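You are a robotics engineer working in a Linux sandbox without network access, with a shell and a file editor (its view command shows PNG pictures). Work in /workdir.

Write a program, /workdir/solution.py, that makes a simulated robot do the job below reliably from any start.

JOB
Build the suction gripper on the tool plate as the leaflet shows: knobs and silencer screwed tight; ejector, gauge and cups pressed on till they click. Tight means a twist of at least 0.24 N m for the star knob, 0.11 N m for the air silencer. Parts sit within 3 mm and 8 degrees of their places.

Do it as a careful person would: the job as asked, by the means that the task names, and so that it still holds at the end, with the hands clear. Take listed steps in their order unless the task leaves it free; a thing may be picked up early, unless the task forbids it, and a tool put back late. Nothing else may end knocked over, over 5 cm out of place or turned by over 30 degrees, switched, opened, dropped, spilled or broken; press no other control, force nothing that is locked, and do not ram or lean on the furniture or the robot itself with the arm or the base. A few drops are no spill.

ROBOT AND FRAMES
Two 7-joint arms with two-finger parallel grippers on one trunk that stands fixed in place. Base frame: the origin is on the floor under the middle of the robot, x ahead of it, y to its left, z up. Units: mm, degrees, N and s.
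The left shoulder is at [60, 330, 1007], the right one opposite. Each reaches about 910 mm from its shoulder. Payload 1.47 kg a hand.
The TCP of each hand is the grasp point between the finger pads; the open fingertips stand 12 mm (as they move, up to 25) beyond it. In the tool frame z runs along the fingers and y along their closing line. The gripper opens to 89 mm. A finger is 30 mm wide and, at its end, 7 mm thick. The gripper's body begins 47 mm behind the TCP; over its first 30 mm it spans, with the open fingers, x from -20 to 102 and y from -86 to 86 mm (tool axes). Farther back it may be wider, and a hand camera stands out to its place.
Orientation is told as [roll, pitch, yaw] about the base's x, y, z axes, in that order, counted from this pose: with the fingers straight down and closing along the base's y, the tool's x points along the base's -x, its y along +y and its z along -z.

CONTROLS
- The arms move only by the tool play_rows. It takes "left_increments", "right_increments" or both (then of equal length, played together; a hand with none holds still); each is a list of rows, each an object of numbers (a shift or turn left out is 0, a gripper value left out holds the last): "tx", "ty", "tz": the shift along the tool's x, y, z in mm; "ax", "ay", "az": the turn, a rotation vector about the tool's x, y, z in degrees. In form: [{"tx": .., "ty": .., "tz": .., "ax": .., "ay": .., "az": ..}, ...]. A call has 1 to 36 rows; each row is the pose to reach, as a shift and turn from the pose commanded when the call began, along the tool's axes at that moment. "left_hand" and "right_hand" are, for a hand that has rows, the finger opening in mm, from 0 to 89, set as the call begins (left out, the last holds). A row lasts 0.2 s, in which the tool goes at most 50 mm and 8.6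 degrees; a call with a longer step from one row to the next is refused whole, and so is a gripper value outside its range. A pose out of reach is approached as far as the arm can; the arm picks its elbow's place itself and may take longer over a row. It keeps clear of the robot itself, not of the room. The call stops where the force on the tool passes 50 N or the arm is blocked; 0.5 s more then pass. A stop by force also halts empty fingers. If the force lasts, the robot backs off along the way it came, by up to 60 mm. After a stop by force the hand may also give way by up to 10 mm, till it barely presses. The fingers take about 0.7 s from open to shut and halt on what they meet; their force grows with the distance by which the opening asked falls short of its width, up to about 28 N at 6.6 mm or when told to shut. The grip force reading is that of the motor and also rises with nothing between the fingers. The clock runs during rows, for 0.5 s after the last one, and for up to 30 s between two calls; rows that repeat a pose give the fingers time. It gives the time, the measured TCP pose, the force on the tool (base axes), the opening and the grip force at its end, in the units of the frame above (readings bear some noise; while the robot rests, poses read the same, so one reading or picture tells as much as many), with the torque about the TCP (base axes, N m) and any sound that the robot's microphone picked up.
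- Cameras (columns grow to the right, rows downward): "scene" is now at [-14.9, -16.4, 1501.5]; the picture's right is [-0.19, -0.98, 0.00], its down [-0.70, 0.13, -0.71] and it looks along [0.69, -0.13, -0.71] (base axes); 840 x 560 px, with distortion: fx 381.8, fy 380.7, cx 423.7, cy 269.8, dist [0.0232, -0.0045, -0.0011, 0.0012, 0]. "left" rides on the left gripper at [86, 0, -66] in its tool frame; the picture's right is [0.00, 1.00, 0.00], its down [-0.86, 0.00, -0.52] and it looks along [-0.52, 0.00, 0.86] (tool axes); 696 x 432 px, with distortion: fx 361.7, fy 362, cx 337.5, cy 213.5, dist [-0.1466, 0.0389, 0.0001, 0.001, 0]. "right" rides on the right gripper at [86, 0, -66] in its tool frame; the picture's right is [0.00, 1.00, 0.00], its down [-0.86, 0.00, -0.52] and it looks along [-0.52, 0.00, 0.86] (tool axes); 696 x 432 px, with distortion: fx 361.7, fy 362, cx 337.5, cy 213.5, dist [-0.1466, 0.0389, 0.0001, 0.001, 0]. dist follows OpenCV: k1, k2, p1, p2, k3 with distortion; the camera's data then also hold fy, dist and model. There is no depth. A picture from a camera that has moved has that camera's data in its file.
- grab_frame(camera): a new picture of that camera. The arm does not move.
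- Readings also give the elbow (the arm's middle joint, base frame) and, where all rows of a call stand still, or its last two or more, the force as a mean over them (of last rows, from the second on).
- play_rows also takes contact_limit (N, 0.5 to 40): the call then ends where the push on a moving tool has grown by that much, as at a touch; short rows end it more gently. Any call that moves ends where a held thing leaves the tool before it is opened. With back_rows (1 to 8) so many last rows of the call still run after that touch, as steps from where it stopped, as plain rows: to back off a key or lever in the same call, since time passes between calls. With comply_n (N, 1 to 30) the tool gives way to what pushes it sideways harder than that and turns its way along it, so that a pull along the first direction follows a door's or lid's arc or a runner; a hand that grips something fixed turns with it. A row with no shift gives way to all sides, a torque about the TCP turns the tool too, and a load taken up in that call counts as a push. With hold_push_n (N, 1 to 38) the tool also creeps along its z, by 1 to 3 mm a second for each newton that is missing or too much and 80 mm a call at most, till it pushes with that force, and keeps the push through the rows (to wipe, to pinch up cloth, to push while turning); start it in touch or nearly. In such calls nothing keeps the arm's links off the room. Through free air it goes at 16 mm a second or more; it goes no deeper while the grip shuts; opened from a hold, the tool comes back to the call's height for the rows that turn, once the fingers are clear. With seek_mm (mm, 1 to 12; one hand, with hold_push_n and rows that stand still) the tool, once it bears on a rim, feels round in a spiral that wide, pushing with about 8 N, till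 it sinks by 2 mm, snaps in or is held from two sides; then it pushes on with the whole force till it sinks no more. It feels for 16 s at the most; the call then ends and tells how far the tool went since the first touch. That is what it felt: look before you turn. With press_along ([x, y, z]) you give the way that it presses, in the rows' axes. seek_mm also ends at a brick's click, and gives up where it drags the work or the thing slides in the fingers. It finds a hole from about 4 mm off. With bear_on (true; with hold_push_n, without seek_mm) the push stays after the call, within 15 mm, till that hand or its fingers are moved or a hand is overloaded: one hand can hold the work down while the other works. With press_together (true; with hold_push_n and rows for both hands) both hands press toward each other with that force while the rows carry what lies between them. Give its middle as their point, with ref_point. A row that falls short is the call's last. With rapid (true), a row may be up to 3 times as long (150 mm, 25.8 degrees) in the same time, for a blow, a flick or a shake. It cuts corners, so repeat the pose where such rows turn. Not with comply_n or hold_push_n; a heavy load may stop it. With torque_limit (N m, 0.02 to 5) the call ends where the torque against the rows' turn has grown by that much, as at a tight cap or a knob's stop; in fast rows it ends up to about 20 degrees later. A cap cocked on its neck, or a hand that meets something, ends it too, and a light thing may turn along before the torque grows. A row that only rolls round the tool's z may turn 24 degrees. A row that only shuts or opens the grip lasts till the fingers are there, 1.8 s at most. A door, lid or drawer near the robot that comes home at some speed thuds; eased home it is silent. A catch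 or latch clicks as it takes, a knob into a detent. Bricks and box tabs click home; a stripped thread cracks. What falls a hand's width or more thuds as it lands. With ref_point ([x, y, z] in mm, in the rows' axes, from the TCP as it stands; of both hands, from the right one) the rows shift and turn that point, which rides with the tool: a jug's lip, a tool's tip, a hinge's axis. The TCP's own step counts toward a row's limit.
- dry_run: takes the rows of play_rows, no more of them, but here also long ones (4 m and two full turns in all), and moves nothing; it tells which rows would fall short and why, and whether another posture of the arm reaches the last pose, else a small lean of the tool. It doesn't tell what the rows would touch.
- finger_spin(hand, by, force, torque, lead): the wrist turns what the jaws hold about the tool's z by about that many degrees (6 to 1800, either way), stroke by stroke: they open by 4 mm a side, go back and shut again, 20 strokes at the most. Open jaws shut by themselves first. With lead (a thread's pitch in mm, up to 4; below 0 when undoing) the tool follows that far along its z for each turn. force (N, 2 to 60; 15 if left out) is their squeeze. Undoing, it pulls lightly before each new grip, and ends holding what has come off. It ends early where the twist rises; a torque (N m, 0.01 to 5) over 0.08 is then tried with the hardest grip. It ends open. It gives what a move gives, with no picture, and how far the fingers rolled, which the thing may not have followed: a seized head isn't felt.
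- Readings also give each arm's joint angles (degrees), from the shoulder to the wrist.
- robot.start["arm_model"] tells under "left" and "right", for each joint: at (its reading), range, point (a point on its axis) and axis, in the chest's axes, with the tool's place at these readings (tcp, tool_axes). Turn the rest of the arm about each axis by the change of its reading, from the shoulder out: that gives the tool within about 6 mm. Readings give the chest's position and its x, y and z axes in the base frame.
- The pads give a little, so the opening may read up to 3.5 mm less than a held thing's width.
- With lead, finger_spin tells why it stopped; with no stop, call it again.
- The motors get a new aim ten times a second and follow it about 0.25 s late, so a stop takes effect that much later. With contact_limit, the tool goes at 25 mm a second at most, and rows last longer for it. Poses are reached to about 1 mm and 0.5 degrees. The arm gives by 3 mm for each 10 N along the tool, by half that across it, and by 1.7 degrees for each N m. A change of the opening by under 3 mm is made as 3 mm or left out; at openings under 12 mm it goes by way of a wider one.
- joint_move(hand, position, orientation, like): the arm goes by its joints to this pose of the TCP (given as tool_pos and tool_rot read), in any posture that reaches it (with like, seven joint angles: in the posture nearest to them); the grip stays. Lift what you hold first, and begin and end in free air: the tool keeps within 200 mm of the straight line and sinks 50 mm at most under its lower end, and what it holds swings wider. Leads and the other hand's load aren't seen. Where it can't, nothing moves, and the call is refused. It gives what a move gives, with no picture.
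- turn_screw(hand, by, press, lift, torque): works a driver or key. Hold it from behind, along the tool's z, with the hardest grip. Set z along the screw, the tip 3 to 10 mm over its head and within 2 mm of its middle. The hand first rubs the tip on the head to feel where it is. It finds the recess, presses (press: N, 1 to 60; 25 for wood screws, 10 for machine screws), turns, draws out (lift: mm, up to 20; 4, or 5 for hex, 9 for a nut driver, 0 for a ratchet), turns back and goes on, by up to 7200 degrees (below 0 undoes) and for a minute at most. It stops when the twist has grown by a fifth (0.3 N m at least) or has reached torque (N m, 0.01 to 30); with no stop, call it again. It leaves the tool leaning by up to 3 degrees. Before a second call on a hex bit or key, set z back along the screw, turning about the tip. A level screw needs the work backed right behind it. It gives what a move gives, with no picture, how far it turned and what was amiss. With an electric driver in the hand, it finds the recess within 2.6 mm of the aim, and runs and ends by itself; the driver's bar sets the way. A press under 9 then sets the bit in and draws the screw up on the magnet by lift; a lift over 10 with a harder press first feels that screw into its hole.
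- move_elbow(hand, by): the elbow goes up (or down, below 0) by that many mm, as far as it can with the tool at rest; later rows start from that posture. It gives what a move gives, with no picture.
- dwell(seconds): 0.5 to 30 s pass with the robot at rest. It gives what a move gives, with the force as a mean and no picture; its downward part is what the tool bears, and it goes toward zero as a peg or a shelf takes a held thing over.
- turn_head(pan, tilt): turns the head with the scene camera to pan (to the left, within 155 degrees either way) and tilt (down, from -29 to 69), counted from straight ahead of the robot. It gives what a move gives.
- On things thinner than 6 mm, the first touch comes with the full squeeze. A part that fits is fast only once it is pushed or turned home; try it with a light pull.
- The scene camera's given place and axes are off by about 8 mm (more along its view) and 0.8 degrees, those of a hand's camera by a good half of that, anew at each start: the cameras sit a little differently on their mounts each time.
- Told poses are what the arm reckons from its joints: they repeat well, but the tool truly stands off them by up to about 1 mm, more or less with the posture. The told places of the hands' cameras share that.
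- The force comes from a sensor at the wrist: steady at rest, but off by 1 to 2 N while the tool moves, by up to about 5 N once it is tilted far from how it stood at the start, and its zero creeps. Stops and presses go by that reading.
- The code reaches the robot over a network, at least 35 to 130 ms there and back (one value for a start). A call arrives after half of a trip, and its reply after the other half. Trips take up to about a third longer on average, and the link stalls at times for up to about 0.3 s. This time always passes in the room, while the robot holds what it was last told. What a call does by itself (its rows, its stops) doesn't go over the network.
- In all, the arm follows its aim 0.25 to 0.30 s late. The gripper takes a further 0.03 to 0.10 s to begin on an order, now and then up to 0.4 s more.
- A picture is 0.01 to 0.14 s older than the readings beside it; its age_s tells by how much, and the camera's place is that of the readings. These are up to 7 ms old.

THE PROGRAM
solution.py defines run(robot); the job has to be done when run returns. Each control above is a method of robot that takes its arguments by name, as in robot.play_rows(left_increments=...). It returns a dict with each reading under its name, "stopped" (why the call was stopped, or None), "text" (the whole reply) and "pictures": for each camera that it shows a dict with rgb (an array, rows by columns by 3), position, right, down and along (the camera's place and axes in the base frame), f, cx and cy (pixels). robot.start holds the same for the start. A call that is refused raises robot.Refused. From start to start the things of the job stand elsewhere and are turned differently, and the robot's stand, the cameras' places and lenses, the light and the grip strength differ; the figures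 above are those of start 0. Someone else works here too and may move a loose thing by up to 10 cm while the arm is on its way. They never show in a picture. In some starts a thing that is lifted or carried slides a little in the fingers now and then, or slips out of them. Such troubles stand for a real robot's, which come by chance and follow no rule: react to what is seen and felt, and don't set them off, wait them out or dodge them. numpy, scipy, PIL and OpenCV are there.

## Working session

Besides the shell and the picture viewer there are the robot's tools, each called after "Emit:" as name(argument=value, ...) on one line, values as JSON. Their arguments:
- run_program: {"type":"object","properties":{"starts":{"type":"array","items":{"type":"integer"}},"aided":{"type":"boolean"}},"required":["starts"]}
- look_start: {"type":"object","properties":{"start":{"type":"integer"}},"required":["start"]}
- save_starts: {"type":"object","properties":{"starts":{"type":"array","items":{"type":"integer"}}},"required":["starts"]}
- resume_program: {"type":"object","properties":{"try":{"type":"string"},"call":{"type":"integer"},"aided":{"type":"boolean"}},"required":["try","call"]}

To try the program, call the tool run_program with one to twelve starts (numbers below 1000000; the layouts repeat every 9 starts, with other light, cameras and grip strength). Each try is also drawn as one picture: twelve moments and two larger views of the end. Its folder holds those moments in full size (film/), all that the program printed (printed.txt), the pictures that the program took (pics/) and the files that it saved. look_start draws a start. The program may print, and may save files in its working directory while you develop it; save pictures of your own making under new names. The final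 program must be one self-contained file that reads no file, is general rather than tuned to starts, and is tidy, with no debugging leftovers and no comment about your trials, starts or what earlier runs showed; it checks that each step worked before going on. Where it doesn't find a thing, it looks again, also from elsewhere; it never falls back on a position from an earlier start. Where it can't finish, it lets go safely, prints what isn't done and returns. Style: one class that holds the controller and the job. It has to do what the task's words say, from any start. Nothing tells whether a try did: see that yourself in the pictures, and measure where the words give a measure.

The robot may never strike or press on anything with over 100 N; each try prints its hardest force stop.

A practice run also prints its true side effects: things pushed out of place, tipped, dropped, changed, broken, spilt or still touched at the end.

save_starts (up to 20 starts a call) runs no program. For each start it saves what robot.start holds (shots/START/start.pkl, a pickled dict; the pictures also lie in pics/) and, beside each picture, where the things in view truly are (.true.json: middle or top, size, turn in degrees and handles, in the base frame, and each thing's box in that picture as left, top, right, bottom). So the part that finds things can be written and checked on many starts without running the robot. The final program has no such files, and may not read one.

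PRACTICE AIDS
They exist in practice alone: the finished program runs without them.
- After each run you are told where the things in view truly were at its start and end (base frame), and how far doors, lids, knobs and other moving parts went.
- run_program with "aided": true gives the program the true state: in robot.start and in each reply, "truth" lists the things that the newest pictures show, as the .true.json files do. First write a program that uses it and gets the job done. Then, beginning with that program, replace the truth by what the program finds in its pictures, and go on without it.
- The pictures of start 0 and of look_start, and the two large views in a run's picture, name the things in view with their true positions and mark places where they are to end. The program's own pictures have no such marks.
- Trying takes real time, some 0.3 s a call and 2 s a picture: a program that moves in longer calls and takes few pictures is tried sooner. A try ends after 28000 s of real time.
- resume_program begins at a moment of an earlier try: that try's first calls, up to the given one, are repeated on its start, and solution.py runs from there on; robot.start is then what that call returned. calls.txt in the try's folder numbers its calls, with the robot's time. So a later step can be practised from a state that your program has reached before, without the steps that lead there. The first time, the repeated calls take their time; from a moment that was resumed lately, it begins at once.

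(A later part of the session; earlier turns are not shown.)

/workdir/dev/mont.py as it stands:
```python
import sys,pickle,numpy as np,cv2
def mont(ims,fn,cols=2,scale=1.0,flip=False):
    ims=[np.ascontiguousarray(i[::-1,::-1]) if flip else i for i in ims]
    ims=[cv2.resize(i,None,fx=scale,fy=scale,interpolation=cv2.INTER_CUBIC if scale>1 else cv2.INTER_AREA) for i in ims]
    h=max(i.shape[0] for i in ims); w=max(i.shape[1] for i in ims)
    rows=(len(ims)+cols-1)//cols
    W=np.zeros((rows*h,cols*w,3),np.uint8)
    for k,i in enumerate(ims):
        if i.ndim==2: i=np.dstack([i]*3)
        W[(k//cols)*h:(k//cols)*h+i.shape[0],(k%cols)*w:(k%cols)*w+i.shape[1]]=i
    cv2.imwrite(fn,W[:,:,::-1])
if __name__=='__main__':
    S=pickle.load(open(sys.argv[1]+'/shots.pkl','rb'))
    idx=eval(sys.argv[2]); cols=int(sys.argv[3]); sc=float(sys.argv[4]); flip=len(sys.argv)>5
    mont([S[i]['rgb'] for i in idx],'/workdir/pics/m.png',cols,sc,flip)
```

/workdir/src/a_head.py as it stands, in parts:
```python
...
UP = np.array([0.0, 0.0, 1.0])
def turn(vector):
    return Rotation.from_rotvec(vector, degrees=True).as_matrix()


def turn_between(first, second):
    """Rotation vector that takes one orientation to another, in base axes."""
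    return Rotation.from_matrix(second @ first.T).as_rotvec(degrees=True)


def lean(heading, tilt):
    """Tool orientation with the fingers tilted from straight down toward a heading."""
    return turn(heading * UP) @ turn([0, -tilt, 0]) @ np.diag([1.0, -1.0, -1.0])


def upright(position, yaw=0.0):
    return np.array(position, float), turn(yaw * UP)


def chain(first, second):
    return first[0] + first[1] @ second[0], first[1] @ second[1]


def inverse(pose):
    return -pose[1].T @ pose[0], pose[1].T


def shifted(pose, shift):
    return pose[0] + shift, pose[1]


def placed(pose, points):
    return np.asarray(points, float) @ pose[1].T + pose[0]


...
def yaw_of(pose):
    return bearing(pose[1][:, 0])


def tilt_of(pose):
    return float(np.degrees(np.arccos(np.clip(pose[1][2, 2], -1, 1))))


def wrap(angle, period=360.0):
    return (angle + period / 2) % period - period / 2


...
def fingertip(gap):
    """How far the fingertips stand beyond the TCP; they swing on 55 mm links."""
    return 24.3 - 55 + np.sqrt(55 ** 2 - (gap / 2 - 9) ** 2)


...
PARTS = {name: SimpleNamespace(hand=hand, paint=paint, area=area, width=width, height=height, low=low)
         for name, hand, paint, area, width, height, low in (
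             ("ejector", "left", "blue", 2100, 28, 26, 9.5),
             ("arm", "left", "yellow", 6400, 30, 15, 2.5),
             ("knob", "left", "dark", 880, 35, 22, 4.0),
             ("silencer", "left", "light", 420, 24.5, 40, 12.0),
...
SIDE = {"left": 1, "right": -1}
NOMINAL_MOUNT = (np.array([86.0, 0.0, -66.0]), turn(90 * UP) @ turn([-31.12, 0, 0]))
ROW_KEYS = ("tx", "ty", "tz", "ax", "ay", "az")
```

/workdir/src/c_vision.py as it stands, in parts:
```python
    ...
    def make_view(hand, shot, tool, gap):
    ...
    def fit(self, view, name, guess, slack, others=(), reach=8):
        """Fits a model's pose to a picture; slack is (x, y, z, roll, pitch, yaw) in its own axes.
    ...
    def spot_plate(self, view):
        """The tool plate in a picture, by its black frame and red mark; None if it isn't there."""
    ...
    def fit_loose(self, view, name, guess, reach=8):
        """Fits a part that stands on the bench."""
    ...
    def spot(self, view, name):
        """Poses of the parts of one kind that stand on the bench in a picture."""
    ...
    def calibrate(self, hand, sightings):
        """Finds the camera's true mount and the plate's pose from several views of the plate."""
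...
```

```bash
cd /workdir/src; cat > b_motion.py <<'EOF'


class Trouble(Exception):
    """A step did not work out."""


class GripperBuilder:
    """Controls both arms and does the job."""

    def __init__(self, robot):
        self.robot = robot
        self.state = robot.start
        self.aim = {hand: self.tool(hand) for hand in SIDE}
        self.mount = {hand: NOMINAL_MOUNT for hand in SIDE}
        self.held = {hand: None for hand in SIDE}
        self.plate = None
        self.bench = None
        self.loose = []
        self.fitted = []
        self.clicked = False

    # ---------------------------------------------------------------- moving

    def tool(self, hand):
        angles = Rotation.from_euler("xyz", self.state[hand + "_tool_rot"], degrees=True)
        return np.array(self.state[hand + "_tool_pos"], float), angles.as_matrix() @ np.diag([-1.0, 1.0, -1.0])

    def gap(self, hand):
        return float(self.state[hand + "_finger_gap"])

    def force(self, hand):
        return np.array(self.state[hand + "_ft_force"], float)

    def torque(self, hand):
        return np.array(self.state[hand + "_wrist_torque"], float)

    @staticmethod
    def line(start, end, step=35.0, swing=7.0):
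        """Poses from start to end, no more than step mm and swing degrees apart."""
        shift, rotation = end[0] - start[0], turn_between(start[1], end[1])
        count = int(np.ceil(max(np.linalg.norm(shift) / step, np.linalg.norm(rotation) / swing, 1)))
        return [(start[0] + shift * k / count, turn(rotation * k / count) @ start[1]) for k in range(1, count + 1)]

    def play(self, paths, gap=None, **options):
        """Plays a list of tool poses for each hand in paths; returns why it stopped, or None."""
        count = max(len(path) for path in paths.values())
        paths = {hand: path + path[-1:] * (count - len(path)) for hand, path in paths.items()}
        for first in range(0, count, 36):
            order = dict(options)
            for hand, path in paths.items():
                steps = [chain(inverse(self.aim[hand]), pose) for pose in path[first:first + 36]]
                order[hand + "_increments"] = [
                    dict(zip(ROW_KEYS, np.r_[shift, turn_between(np.eye(3), rotation)].tolist()))
                    for shift, rotation in steps]
                if gap is not None:
                    order[hand + "_hand"] = float(gap)
            self.state = self.robot.play_rows(**order)
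            self.clicked = self.clicked or "click" in self.state["text"].lower()
            stopped = self.state["stopped"]
            for hand, path in paths.items():
                self.aim[hand] = path[first:first + 36][-1]
                unloaded = np.linalg.norm(self.force(hand)) < 2.5
                astray = np.linalg.norm(self.tool(hand)[0] - self.aim[hand][0]) > (1.2 if unloaded else 15)
                if stopped or astray or "hold_push_n" in options:
                    self.aim[hand] = self.tool(hand)
            if stopped:
                return stopped
        return None

    def move(self, hand, *poses, gap=None, step=35.0, swing=7.0, rest=0, **options):
        """Goes through poses in straight lines and stays at the last for rest rows."""
        path = [self.aim[hand]]
        for pose in poses:
            path += self.line(path[-1], pose, step, swing)
        return self.play({hand: path[1:] + path[-1:] * rest}, gap, **options)

    def set_gap(self, hand, gap):
        self.play({hand: [self.aim[hand]] * 2}, gap)

    def settle(self, hand, pose):
        """Goes to a pose in free air and works off what error is left."""
        self.move(hand, pose, step=15, rest=1)
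        for _ in range(3):
            error = pose[0] - self.tool(hand)[0]
            twist = turn_between(self.tool(hand)[1], pose[1])
            if np.linalg.norm(error) < 0.3 and np.linalg.norm(twist) < 0.3:
                break
            self.move(hand, (self.aim[hand][0] + 0.8 * error, turn(0.8 * twist) @ self.aim[hand][1]), rest=1)

    def take_posture(self):
        """Rolls both hands so that their cameras are on top, each the way that its wrist allows."""
        paths = {}
        for hand, side in SIDE.items():
            wrist = self.state[hand + "_joint angles"][6]
            half = lean(90 * side * np.sign(wrist), 0)
            middle = (np.array([480.0, 330.0 * side, 1030.0]), half)
            paths[hand] = self.line(self.aim[hand], middle) + self.line(middle, self.rest_pose(hand))
        self.play(paths, 89)

    @staticmethod
    def rest_pose(hand):
        return np.array([560.0, 350.0 * SIDE[hand], 1010.0]), lean(0, 31)
EOF
cat > ../dev/x_common.py <<'EOF'

import pickle
np.set_printoptions(precision=2,suppress=True,linewidth=170)
class X(GripperBuilder):
    shots=[]
    def look(self,hand):
        shot = self.robot.grab_frame(camera=hand)["pictures"][hand]
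        rec=dict(shot,cam=hand,name='',tp=self.tool(hand)[0],tr=self.state[hand+'_tool_rot'],gap=self.gap(hand),mount=self.mount[hand]); self.shots.append(rec)
        return self.make_view(hand, shot, self.tool(hand), self.gap(hand))
    def save(self): pickle.dump(self.shots,open('shots.pkl','wb'))
    def show(self,h,tag=''):
        l=self.state; extra=[x for x in l['text'].split('\n') if not x.startswith(('t:','left_','right_','chest','head','left joints','right joints'))]
        part=chain(self.tool(h),self.held[h])[0] if self.held[h] is not None else self.tool(h)[0]
        print(tag,'part',part,'dev',self.tool(h)[0]-self.aim[h][0],'F',self.force(h),'T',self.torque(h),'gap',self.gap(h),l[h+'_grip_force'],[e[:110] for e in extra])
    def cal(self,h):
        s=SIDE[h]; sg=[]
        for p,phi,th in (([660,s*100,960],-20*s,31),([640,-20,880],0,35),([700,20*s-20,900],-80*s,45),([620,-20,900],-25*s,15),([670,-20,900],-25*s,50)):
            self.move(h,(np.array(p,float),lean(phi,th)),rest=2); v=self.look(h); f=self.spot_plate(v)
            if f: sg.append((v,f))
        print('cal',h,len(sg),self.calibrate(h,sg),self.plate[0],yaw_of(self.plate))
    def gpose(self,point,heading,tilt,width):
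        R=lean(heading,tilt); fw=np.array([np.cos(np.radians(heading)),np.sin(np.radians(heading)),0])
        return np.array(point,float)-2*fw-R@[-15,0,fingertip(width)],R
    def xpick(self,name,xy,heading,tilt,off=0):
        part=PARTS[name]; h=part.hand
        g=self.gpose([*xy,self.bench+part.low],heading,tilt,part.width); back=g[1][:,0]*[1,1,0]
        self.move(h,(np.r_[self.aim[h][0][:2],940],self.aim[h][1]),(np.r_[g[0][:2]-20*back[:2],940],g[1]),shifted(g,UP*(130 if name=='arm' else 75)-30*back),gap=89,rest=2)
        v=self.look(h); c=self.spot(v,name)
        if not c: c=[self.fit_loose(v,name,upright([*xy,self.bench])).pose]
        pose=min(c,key=lambda p:np.linalg.norm(p[0][:2]-xy))
        if name in('arm','ejector'): heading=heading+wrap(yaw_of(pose)-heading,180)
        g=self.gpose(placed(pose,[off,0,part.low]),heading,tilt,part.width)
        self.move(h,shifted(g,UP*45),gap=part.width+14); self.settle(h,shifted(g,UP*30))
        self.move(h,shifted(self.aim[h],-UP*30),step=5,contact_limit=6); self.show(h,'down')
        self.set_gap(h,0); self.held[h]=chain(inverse(self.tool(h)),pose); self.held[h][0][1]=0 ; self.show(h,'shut')
        self.move(h,shifted(g,UP*40),step=15,rest=3); self.show(h,'lifted')
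        return pose,heading
    def inhand(self,name,slack=(3,1,3,1,3,1)):
        h=PARTS[name].hand; v=self.look(h); g=chain(v.tool,self.held[h]); f=self.fit(v,name,g,slack)
        d=chain(inverse(g),f.pose); print('  inhand',name,f.pose[0]-g[0],turn_between(g[1],f.pose[1]),'sup %.2f n %d'%(f.support,f.seen)); return v,f
    def tool_for(self,h,pose): return chain(pose,inverse(self.held[h]))
EOF
cat > ../dev/x1.py <<'EOF'
def run(robot):
    j=X(robot); j.take_posture(); h='left'
    try:
        j.cal(h)
        j.xpick('ejector',[710,353],-83,40); j.inhand('ejector')
        tgt=chain(j.plate,upright([0,0,0],-90)); T=j.tool_for(h,tgt)
        j.move(h,shifted(j.aim[h],UP*90),shifted(T,UP*90),shifted(T,UP*30+[0,25,0]),rest=2); v,f=j.inhand('ejector')
        p=j.fit(v,'plate',j.plate,(1,1,1,0,0,.3),others=[('ejector',f.pose)],reach=5); print('plate',p.pose[0],yaw_of(p.pose),p.support,p.seen)
        j.settle(h,shifted(T,UP*12)); j.show(h,'above')
        for i in range(11):
            j.move(h,shifted(j.aim[h],-UP*2),rest=2); j.show(h,'push')
            if j.force(h)[2]>32: break
        j.move(h,shifted(T,UP*0),rest=1); j.show(h,'back')
        j.move(h,shifted(T,UP*2),rest=2); j.show(h,'pull')
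        j.move(h,shifted(T,UP*0),rest=1);
        j.set_gap(h,42); j.held[h]=None; j.move(h,shifted(T,UP*60),rest=2,gap=None); v=j.look(h)
        f=j.fit(v,'ejector',tgt,(2,2,2,1,1,1)); print('ej',f.pose[0],yaw_of(f.pose),tilt_of(f.pose),f.support)
        j.xpick('arm',[673,124],30,25); j.inhand('arm')
        tgt=chain(j.plate,upright([-70,0,0],-90)); T=j.tool_for(h,tgt)
        j.move(h,shifted(j.aim[h],UP*70),shifted(T,UP*65),shifted(T,UP*45+[-35,0,0]),rest=2); v,f=j.inhand('arm')
        p=j.fit(v,'plate',j.plate,(1,1,1,0,0,.3),others=[('arm',f.pose),('ejector',chain(j.plate,upright([0,0,0],-90)))],reach=5); print('plate',p.pose[0],yaw_of(p.pose),p.support,p.seen)
        j.settle(h,shifted(T,UP*32)); j.show(h,'above')
        for i in range(12):
            j.move(h,shifted(j.aim[h],-UP*3),rest=2); j.show(h,'push')
            if j.force(h)[2]>12: break
        j.set_gap(h,44); j.held[h]=None; j.move(h,shifted(T,UP*80),rest=2,gap=None); v=j.look(h)
        f=j.fit(v,'arm',tgt,(2,2,2,1,1,1)); print('arm',f.pose[0],yaw_of(f.pose),tilt_of(f.pose),f.support)
    finally: j.save()
EOF
cat > ../dev/mk.sh <<'EOF'
cd /workdir; cat src/a_head.py src/b_motion.py src/c_vision.py dev/x_common.py dev/$1.py > solution.py
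EOF
bash ../dev/mk.sh x1
```

```text
(no output)
```

Emit:
run_program(starts=[0])

```text
start 0: the program ran to its end; ended at 106 s after 77 calls; force stops 0; side effects: none; picture: runs/007_start0/film.png
truly, at the start (base frame, mm): cup arm middle [673.0, 124.0, 778.0], turned 30.0 degrees; guide bush middle [611.0, -167.0, 748.0], turned 86.0 degrees; coil spring middle [611.0, -103.0, 753.0], turned 106.0 degrees; guide bush middle [550.0, -179.0, 748.0], turned 103.0 degrees; coil spring middle [529.0, -226.0, 753.0], turned 95.0 degrees; cup arm middle [750.0, 245.0, 778.0], turned -3.0 degrees; guide bush middle [530.0, -301.0, 748.0], turned 67.0 degrees; coil spring middle [656.0, -265.0, 753.0], turned 64.0 degrees; guide bush middle [550.0, -356.0, 748.0], turned 119.0 degrees; coil spring middle [749.0, -297.0, 753.0], turned 79.0 degrees; star knob middle [532.0, 306.0, 751.0], turned 61.0 degrees; suction cup middle [739.0, -249.0, 760.0], turned 88.0 degrees; suction cup middle [587.0, -254.0, 760.0], turned 85.0 degrees; star knob middle [544.0, 388.0, 751.0], turned 120.0 degrees; suction cup middle [700.0, -155.0, 760.0], turned 113.0 degrees; suction cup middle [719.0, -365.0, 760.0], turned 117.0 degrees
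truly, at the end (base frame, mm): cup arm middle [640.0, -20.0, 823.0], turned -90.0 degrees; guide bush middle [611.0, -167.0, 748.0], turned 86.0 degrees; coil spring middle [611.0, -103.0, 753.0], turned 106.0 degrees; guide bush middle [550.0, -179.0, 748.0], turned 103.0 degrees; coil spring middle [529.0, -226.0, 753.0], turned 95.0 degrees; cup arm middle [750.0, 245.0, 778.0], turned -3.0 degrees; guide bush middle [530.0, -301.0, 748.0], turned 67.0 degrees; coil spring middle [656.0, -265.0, 753.0], turned 64.0 degrees; guide bush middle [550.0, -356.0, 748.0], turned 119.0 degrees; coil spring middle [749.0, -297.0, 753.0], turned 79.0 degrees; star knob middle [532.0, 306.0, 751.0], turned 61.0 degrees; suction cup middle [739.0, -249.0, 760.0], turned 88.0 degrees; suction cup middle [587.0, -254.0, 760.0], turned 85.0 degrees; star knob middle [544.0, 388.0, 751.0], turned 120.0 degrees; suction cup middle [700.0, -155.0, 760.0], turned 113.0 degrees; suction cup middle [719.0, -365.0, 760.0], turned 117.0 degrees
51] dev [ 1.04 -0.59 11.99] F [-4.   2.2 14.9] T [0.17 0.14 0.01] gap 28.1 27.7 []
back part [709.81 -20.63 786.6 ] dev [ 0.08 -0.29  2.03] F [ 0.1 -0.2  2.9] T [ 0.02 -0.04  0.06] gap 28.1 27.5 []
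pull part [709.81 -20.56 786.68] dev [ 0.08 -0.29  0.13] F [-0.5 -0.1  0.8] T [-0.01 -0.08  0.07] gap 28.1 27.6 []
ej [709.6  -20.9  787.71] -89.67981244977588 1.4766316974294436 0.8009049773755657
down part [675.1 124.1 771.3] dev [0.49 0.26 0.82] F [-0.4  0.1  0. ] T [-0.02 -0.06 -0.01] gap 43.9 0.0 []
shut part [673.32 123.4  740.23] dev [0.39 0.46 0.52] F [-1.   0.5 -0.1] T [ 0.    0.03 -0.09] gap 29.9 28.4 []
lifted part [673.1  122.93 780.54] dev [ 0.27 -0.33  0.5 ] F [-0.1  0.2 -3.6] T [ 0.   -0.05 -0.01] gap 29.9 27.7 []
  inhand arm [ 0.07 -0.2   0.87] [ 0.25  0.06 -0.03] sup 0.97 n 145
  inhand arm [-0.39  0.13  0.8 ] [ 0.06  0.15 -0.  ] sup 0.97 n 147
plate [710.07 -20.47 784.22] 0.03430281619072601 0.9156626506024096 249
above part [640.25 -20.24 815.64] dev [ 0.12  0.1  -0.86] F [-0.5  0.1 -3.5] T [-0.03 -0.08  0.02] gap 29.9 27.6 []
push part [640.15 -20.69 813.84] dev [ 0.02 -0.4   0.34] F [-0.7 -0.2 -3.5] T [ 0.01 -0.1   0.05] gap 29.9 28.3 []
push part [640.15 -20.74 810.64] dev [ 0.02 -0.4   0.14] F [-0.3 -0.1 -3.5] T [ 0.   -0.03  0.02] gap 29.9 27.7 []
push part [639.65 -20.14 807.64] dev [-0.48  0.2   0.14] F [-0.5  0.  -3.3] T [-0.01 -0.07  0.03] gap 29.9 28.3 []
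push part [639.55 -20.14 804.44] dev [-0.58  0.2  -0.06] F [-0.4  0.1 -3.3] T [-0.01 -0.07  0.02] gap 29.9 28.0 []
push part [639.65 -20.54 801.54] dev [-0.48 -0.2   0.04] F [-0.7 -0.2 -3.3] T [ 0.02 -0.1   0.04] gap 29.9 27.8 []
push part [639.55 -20.64 798.54] dev [-0.58 -0.3   0.04] F [-0.5  0.  -3.2] T [ 0.   -0.08  0.04] gap 29.9 27.3 []
push part [639.75 -20.64 795.44] dev [-0.38 -0.3  -0.06] F [-0.2  0.  -3.5] T [-0.01 -0.03  0.01] gap 29.9 27.8 []
push part [639.85 -19.94 792.24] dev [-0.28  0.4  -0.26] F [-0.3  0.1 -3.2] T [ 0.   -0.05  0.02] gap 29.9 27.9 []
push part [639.85 -20.14 789.34] dev [-0.28  0.2  -0.16] F [-0.6 -0.3 -3.3] T [ 0.03 -0.09  0.04] gap 29.9 28.0 []
push part [640.05 -20.64 786.54] dev [-0.08 -0.3   0.04] F [-0.3 -0.5 -3.2] T [ 0.06 -0.05  0.02] gap 29.9 28.4 []
push part [639.85 -20.7  785.23] dev [0. 0. 0.] F [-1.8  0.6  1.4] T [0.15 0.02 0.13] gap 29.9 28.1 []
push part [639.85 -20.6  785.23] dev [0.  0.1 3. ] F [-1.9 -0.2  5.7] T [0.14 0.04 0.02] gap 29.9 27.6 []
arm [639.83 -20.09 785.69] -90.02398051735516 0.2150634226555079 0.9392712550607287
```

```bash
cd /workdir; r=$(ls -d runs/* | tail -1); head -24 $r/printed.txt; python3 dev/mont.py $r "range(6,len(S))" 4 0.6
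```

```text
cal left 5 0.1899559272038464 [709.63 -20.21 784.55] 0.055588088546505224
down part [709.2 358.6 777.1] dev [-0.   -0.36 -0.69] F [-0.5  0.   0.2] T [ 0.05 -0.06  0.05] gap 42.1 0.1 []
shut part [709.82 352.65 740.47] dev [-0.1  -0.06  0.21] F [-0.6 -0.1  0.1] T [ 0.04 -0.04  0.04] gap 28.1 28.0 []
lifted part [709.68 352.48 780.32] dev [-0.4  -0.21 -0.15] F [-0.5  0.2 -1.1] T [ 0.03 -0.05  0.04] gap 28.1 27.9 []
  inhand ejector [-0.21  0.63  1.02] [2.03 0.13 0.01] sup 0.99 n 170
  inhand ejector [-0.14  0.93  1.08] [ 2.91 -0.08  0.01] sup 0.99 n 169
plate [709.31 -20.45 784.89] 0.11816001042573661 0.9494163424124513 257
above part [708.96 -20.16 796.25] dev [-0.16 -0.29 -0.21] F [-0.5 -0.3 -0.8] T [ 0.12 -0.05  0.05] gap 28.1 28.2 []
push part [709.06 -20.26 794.35] dev [-0.06 -0.39 -0.11] F [-0.4 -0.2 -1. ] T [ 0.07 -0.05  0.03] gap 28.1 28.1 []
push part [708.96 -20.56 792.25] dev [-0.16 -0.69 -0.21] F [-0.5 -0.2 -1.1] T [ 0.07 -0.06  0.05] gap 28.1 28.1 []
push part [708.96 -19.96 790.55] dev [-0.16 -0.09  0.09] F [-0.7  0.  -1. ] T [ 0.07 -0.09  0.07] gap 28.1 28.2 []
push part [709.46 -19.96 788.35] dev [ 0.34 -0.09 -0.11] F [-0.7 -0.2 -0.7] T [ 0.09 -0.1   0.08] gap 28.1 28.5 []
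push part [709.4  -20.13 786.76] dev [ 0.34 -0.19  0.29] F [-0.5  0.   0.1] T [ 0.05 -0.05  0.06] gap 28.1 28.5 []
push part [709.55 -20.2  786.67] dev [ 0.54 -0.19  2.19] F [-1.1  0.4  3.3] T [ 0.09 -0.01  0.05] gap 28.1 28.2 []
push part [709.51 -20.16 786.68] dev [ 0.44 -0.09  4.19] F [-0.3 -0.2  5.3] T [0.12 0.   0.08] gap 28.1 28.5 []
push part [709.71 -20.26 786.58] dev [ 0.64 -0.19  6.09] F [-0.4 -0.2  7.6] T [0.16 0.05 0.06] gap 28.1 27.6 []
push part [709.81 -20.43 786.6 ] dev [ 0.74 -0.29  8.09] F [-1.5  0.7 10.1] T [0.16 0.09 0.06] gap 28.1 27.8 []
push part [710.06 -20.73 786.5 ] dev [ 0.94 -0.59  9.99] F [-2.6  1.3 12.4] T [0.19 0.12 0.03] gap 28.1 27.4 []
push part [710.15 -20.79 786.51] dev [ 1.04 -0.59 11.99] F [-4.   2.2 14.9] T [0.17 0.14 0.01] gap 28.1 27.7 []
back part [709.81 -20.63 786.6 ] dev [ 0.08 -0.29  2.03] F [ 0.1 -0.2  2.9] T [ 0.02 -0.04  0.06] gap 28.1 27.5 []
pull part [709.81 -20.56 786.68] dev [ 0.08 -0.29  0.13] F [-0.5 -0.1  0.8] T [-0.01 -0.08  0.07] gap 28.1 27.6 []
ej [709.6  -20.9  787.71] -89.67981244977588 1.4766316974294436 0.8009049773755657
down part [675.1 124.1 771.3] dev [0.49 0.26 0.82] F [-0.4  0.1  0. ] T [-0.02 -0.06 -0.01] gap 43.9 0.0 []
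shut part [673.32 123.4  740.23] dev [0.39 0.46 0.52] F [-1.   0.5 -0.1] T [ 0.    0.03 -0.09] gap 29.9 28.4 []
```

View /workdir/pics/m.png

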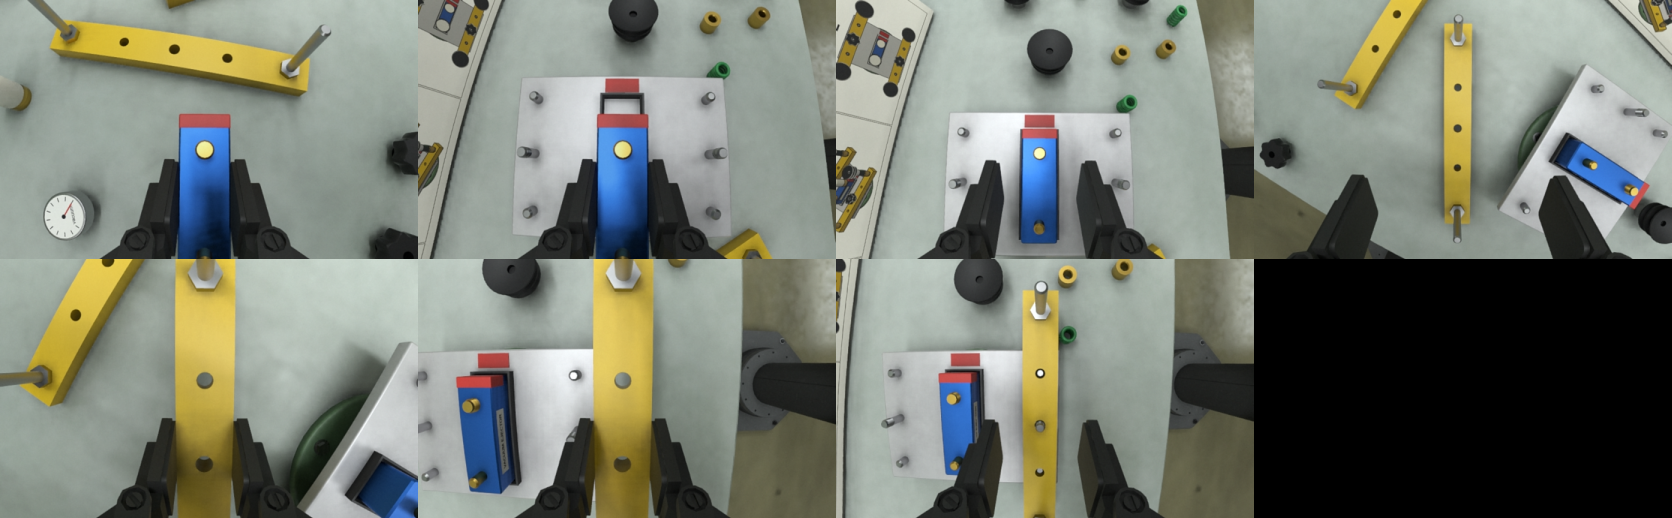

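```bash
cd /workdir && cat src/a_head.py && cat src/b_motion.py
```

```text
"""Builds the suction gripper on the tool plate, step by step as its leaflet shows.

Both hands work leaning outward with their cameras on top: that gives the reach for the far
side of the plate, and the cameras then look almost straight down.  Things are found by colour
and measured by fitting the edges of a small solid model to the picture.
Units are mm, degrees, N and N m.  A pose is a pair (position, rotation matrix).
"""
from types import SimpleNamespace

import cv2
import numpy as np
from scipy.ndimage import gaussian_filter1d, map_coordinates
from scipy.spatial.transform import Rotation

UP = np.array([0.0, 0.0, 1.0])


def turn(vector):
    return Rotation.from_rotvec(vector, degrees=True).as_matrix()


def turn_between(first, second):
    """Rotation vector that takes one orientation to another, in base axes."""
    return Rotation.from_matrix(second @ first.T).as_rotvec(degrees=True)


def lean(heading, tilt):
    """Tool orientation with the fingers tilted from straight down toward a heading."""
    return turn(heading * UP) @ turn([0, -tilt, 0]) @ np.diag([1.0, -1.0, -1.0])


def upright(position, yaw=0.0):
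    return np.array(position, float), turn(yaw * UP)


def chain(first, second):
    return first[0] + first[1] @ second[0], first[1] @ second[1]


def inverse(pose):
    return -pose[1].T @ pose[0], pose[1].T


def shifted(pose, shift):
    return pose[0] + shift, pose[1]


def placed(pose, points):
    return np.asarray(points, float) @ pose[1].T + pose[0]


def bearing(vector):
    return float(np.degrees(np.arctan2(vector[1], vector[0])))


def yaw_of(pose):
    return bearing(pose[1][:, 0])


def tilt_of(pose):
    return float(np.degrees(np.arccos(np.clip(pose[1][2, 2], -1, 1))))


def wrap(angle, period=360.0):
    return (angle + period / 2) % period - period / 2


def box(xs, ys, zs):
    return np.array([(x, y, z) for x in xs for y in ys for z in zs], float)


def rings(*profile, x=0.0, y=0.0):
    """Points on level circles, each given as (radius, height)."""
    angle = np.radians(np.arange(0, 360, 7.5))
    return np.vstack([np.c_[x + r * np.cos(angle), y + r * np.sin(angle), np.full(48, float(z))]
                      for r, z in profile])


def lobe(index):
    """One of the seven lobes of the star knob."""
    angle = np.linspace(-1, 1, 9) * np.pi / 7
    radius = 16.7 + 1.55 * np.cos(7 * angle)
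    angle = angle + index * 2 * np.pi / 7
    rim = np.vstack([np.c_[radius * np.cos(angle), radius * np.sin(angle)], [[0, 0]]])
    return np.vstack([np.c_[rim, np.full(10, z)] for z in (8.5, 21.5)])


def fingertip(gap):
    """How far the fingertips stand beyond the TCP; they swing on 55 mm links."""
    return 24.3 - 55 + np.sqrt(55 ** 2 - (gap / 2 - 9) ** 2)


# The parts' dimensions, from the middle of their undersides.
PLATE_HEIGHT, FRAME_HEIGHT = 45.0, 7.0
STUD_X, STUD_TOP, PIN_Y, PIN_TOP = 70.0, 26.0, 45.0, 12.0
ARM_TOP, ROD_X, NUT_TOP, ROD_TOP = 15.0, 98.0, 19.0, 75.0
EJECTOR_TOP, GAUGE_X, SILENCER_X = 26.0, -29.0, 25.0

# A model lists convex pieces: (points, paint, role).  The outline of a "body" shows where no
# other body covers it, a "mark" is a patch on a face, and a "screen" only hides what is behind.
MODELS = {
    "plate": [(box((-86.8, 86.8), (-65, 65), (0,)), "light", "mark"),
              (box((-17.4, 17.4), (-48.3, 48.3), (0, FRAME_HEIGHT)), "dark", "body"),
              (box((-14, 14), (-63.1, -51), (0,)), "red", "mark")]
    + [(rings((4, 0), (4, top), x=x, y=y), None, "screen") for x in (-STUD_X, STUD_X)
       for y, top in ((-PIN_Y, PIN_TOP), (0, STUD_TOP), (PIN_Y, PIN_TOP))],
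    "ejector": [(box((-44, 44), (-13.5, 13.5), (0.5, EJECTOR_TOP - 0.3)), "vivid", "body"),
                (box((37, 45), (-14, 14), (8, EJECTOR_TOP)), "red", "body"),
                (box((37, 45), (-14, 14), (EJECTOR_TOP,)), "red", "mark"),
                (rings((4, 26), (4, 38), x=GAUGE_X), None, "screen"),
                (rings((5, 26), (5, 34), x=SILENCER_X), None, "screen")],
    "arm": [(box((-115, 115), (-15, 15), (0, ARM_TOP)), "yellow", "body")]
    + [(rings((r, ARM_TOP), x=x), "dark", "mark") for x, r in ((-PIN_Y, 4.2), (0, 4.5), (PIN_Y, 4.2))]
    + [(rings(*profile, x=x), None, "screen") for x in (-ROD_X, ROD_X)
       for profile in (((9, ARM_TOP), (9, NUT_TOP)), ((4, NUT_TOP), (4, ROD_TOP)))],
    "knob": [(lobe(index), "dark", "body") for index in range(7)]
    + [(rings((8.7, 0), (8.7, 8)), "dark", "body"), (rings((4.2, 22)), "pit", "mark")],
    "silencer": [(rings((11.3, 39.5)), "light", "mark"),
                 (rings((12.3, 0), (12.3, 8)), "yellow", "body"),
                 (rings((12.3, 8), (12.3, 38)), None, "body")],
    "gauge": [(rings((16, 26)), "light", "mark"), (rings((17.7, 10), (17.7, 25.5)), None, "body")],
    "bush": [(rings((9.5, 0), (9.5, 16)), "yellow", "body"), (rings((5.1, 16)), "pit", "mark")],
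    "spring": [(rings((8.3, 1.5), (8.3, 24.5)), "green", "body")],
    "cup": [(rings((24, 39.5), (22, 29), (21, 20)), "dark", "body"),
            (rings((11, 0), (11, 15)), None, "body")],
}

# For each loose part: its hand, its colour, the area of its colour patch seen from above,
# its width between the pads, its height, and the height of the fingers' lowest corner on it.
PARTS = {name: SimpleNamespace(hand=hand, paint=paint, area=area, width=width, height=height, low=low)
         for name, hand, paint, area, width, height, low in (
             ("ejector", "left", "blue", 2100, 28, 26, 9.5),
             ("arm", "left", "yellow", 6400, 30, 15, 2.5),
             ("knob", "left", "dark", 880, 35, 22, 4.0),
             ("silencer", "left", "light", 420, 24.5, 40, 12.0),
             ("gauge", "left", "light", 800, 35, 26, 6.0),
             ("bush", "right", "yellow", 280, 19, 16, 2.0),
             ("spring", "right", "green", 220, 17, 26, 4.0),
             ("cup", "right", "dark", 1810, 45, 40, 14.0))}

# How well a pixel matches a paint, from a picture in which the bench is (1, 1, 1),
# and the score above which it belongs to a patch of that paint.
PAINTS = {
    "dark": (lambda r, g, b, grey: 1 - grey, 0.42),
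    "pit": (lambda r, g, b, grey: -0.6 * np.log(grey + 0.05), None),
    "light": (lambda r, g, b, grey: grey - 1 + (r + b) / 2 - g, 0.16),
    "yellow": (lambda r, g, b, grey: (np.minimum(r, 1.25 * g) - b) / (grey + 0.3), 0.22),
    "green": (lambda r, g, b, grey: (g - r) / (grey + 0.3), 0.17),
    "blue": (lambda r, g, b, grey: (b - r) / (grey + 0.3), 0.3),
    "red": (lambda r, g, b, grey: (r - g) / (grey + 0.3), 0.3),
    "vivid": (lambda r, g, b, grey: np.abs(b - r) / (grey + 0.3), None),
}

SHOULDER = {"left": np.array([60.0, 330.0, 1007.0]), "right": np.array([60.0, -330.0, 1007.0])}
SIDE = {"left": 1, "right": -1}
NOMINAL_MOUNT = (np.array([86.0, 0.0, -66.0]), turn(90 * UP) @ turn([-31.12, 0, 0]))
ROW_KEYS = ("tx", "ty", "tz", "ax", "ay", "az")


class Trouble(Exception):
    """A step did not work out."""


class GripperBuilder:
    """Controls both arms and does the job."""

    def __init__(self, robot):
        self.robot = robot
        self.state = robot.start
        self.aim = {hand: self.tool(hand) for hand in SIDE}
        self.mount = {hand: NOMINAL_MOUNT for hand in SIDE}
        self.held = {hand: None for hand in SIDE}
        self.plate = None
        self.bench = None
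        self.loose = []
        self.fitted = []
        self.clicked = False

    # ---------------------------------------------------------------- moving

    def tool(self, hand):
        angles = Rotation.from_euler("xyz", self.state[hand + "_tool_rot"], degrees=True)
        return np.array(self.state[hand + "_tool_pos"], float), angles.as_matrix() @ np.diag([-1.0, 1.0, -1.0])

    def gap(self, hand):
        return float(self.state[hand + "_finger_gap"])

    def force(self, hand):
        return np.array(self.state[hand + "_ft_force"], float)

    def torque(self, hand):
        return np.array(self.state[hand + "_wrist_torque"], float)

    @staticmethod
    def line(start, end, step=35.0, swing=7.0):
        """Poses from start to end, no more than step mm and swing degrees apart."""
        shift, rotation = end[0] - start[0], turn_between(start[1], end[1])
        count = int(np.ceil(max(np.linalg.norm(shift) / step, np.linalg.norm(rotation) / swing, 1)))
        return [(start[0] + shift * k / count, turn(rotation * k / count) @ start[1]) for k in range(1, count + 1)]

    def play(self, paths, gap=None, **options):
        """Plays a list of tool poses for each hand in paths; returns why it stopped, or None."""
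        count = max(len(path) for path in paths.values())
        paths = {hand: path + path[-1:] * (count - len(path)) for hand, path in paths.items()}
        for first in range(0, count, 36):
            order = dict(options)
            for hand, path in paths.items():
                steps = [chain(inverse(self.aim[hand]), pose) for pose in path[first:first + 36]]
                order[hand + "_increments"] = [
                    dict(zip(ROW_KEYS, np.r_[shift, turn_between(np.eye(3), rotation)].tolist()))
                    for shift, rotation in steps]
                if gap is not None:
                    order[hand + "_hand"] = float(gap)
            self.state = self.robot.play_rows(**order)
            self.clicked = self.clicked or "click" in self.state["text"].lower()
            stopped = self.state["stopped"]
            for hand, path in paths.items():
                self.aim[hand] = path[first:first + 36][-1]
                unloaded = np.linalg.norm(self.force(hand)) < 2.5
                astray = np.linalg.norm(self.tool(hand)[0] - self.aim[hand][0]) > (1.2 if unloaded else 15)
                if stopped or astray or "hold_push_n" in options:
                    self.aim[hand] = self.tool(hand)
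            if stopped:
                return stopped
        return None

    def move(self, hand, *poses, gap=None, step=35.0, swing=7.0, rest=0, **options):
        """Goes through poses in straight lines and stays at the last for rest rows."""
        path = [self.aim[hand]]
        for pose in poses:
            path += self.line(path[-1], pose, step, swing)
        return self.play({hand: path[1:] + path[-1:] * rest}, gap, **options)

    def set_gap(self, hand, gap):
        self.play({hand: [self.aim[hand]] * 2}, gap)

    def settle(self, hand, pose):
        """Goes to a pose in free air and works off what error is left."""
        self.move(hand, pose, step=15, rest=1)
        for _ in range(3):
            error = pose[0] - self.tool(hand)[0]
            twist = turn_between(self.tool(hand)[1], pose[1])
            if np.linalg.norm(error) < 0.3 and np.linalg.norm(twist) < 0.3:
                break
            self.move(hand, (self.aim[hand][0] + 0.8 * error, turn(0.8 * twist) @ self.aim[hand][1]), rest=1)

    def take_posture(self):
        """Rolls both hands so that their cameras are on top, each the way that its wrist allows."""
        paths = {}
        for hand, side in SIDE.items():
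            wrist = self.state[hand + "_joint angles"][6]
            half = lean(90 * side * np.sign(wrist), 0)
            middle = (np.array([480.0, 330.0 * side, 1030.0]), half)
            paths[hand] = self.line(self.aim[hand], middle) + self.line(middle, self.rest_pose(hand))
        self.play(paths, 89)

    @staticmethod
    def rest_pose(hand):
        return np.array([560.0, 350.0 * SIDE[hand], 1010.0]), lean(0, 31)
```

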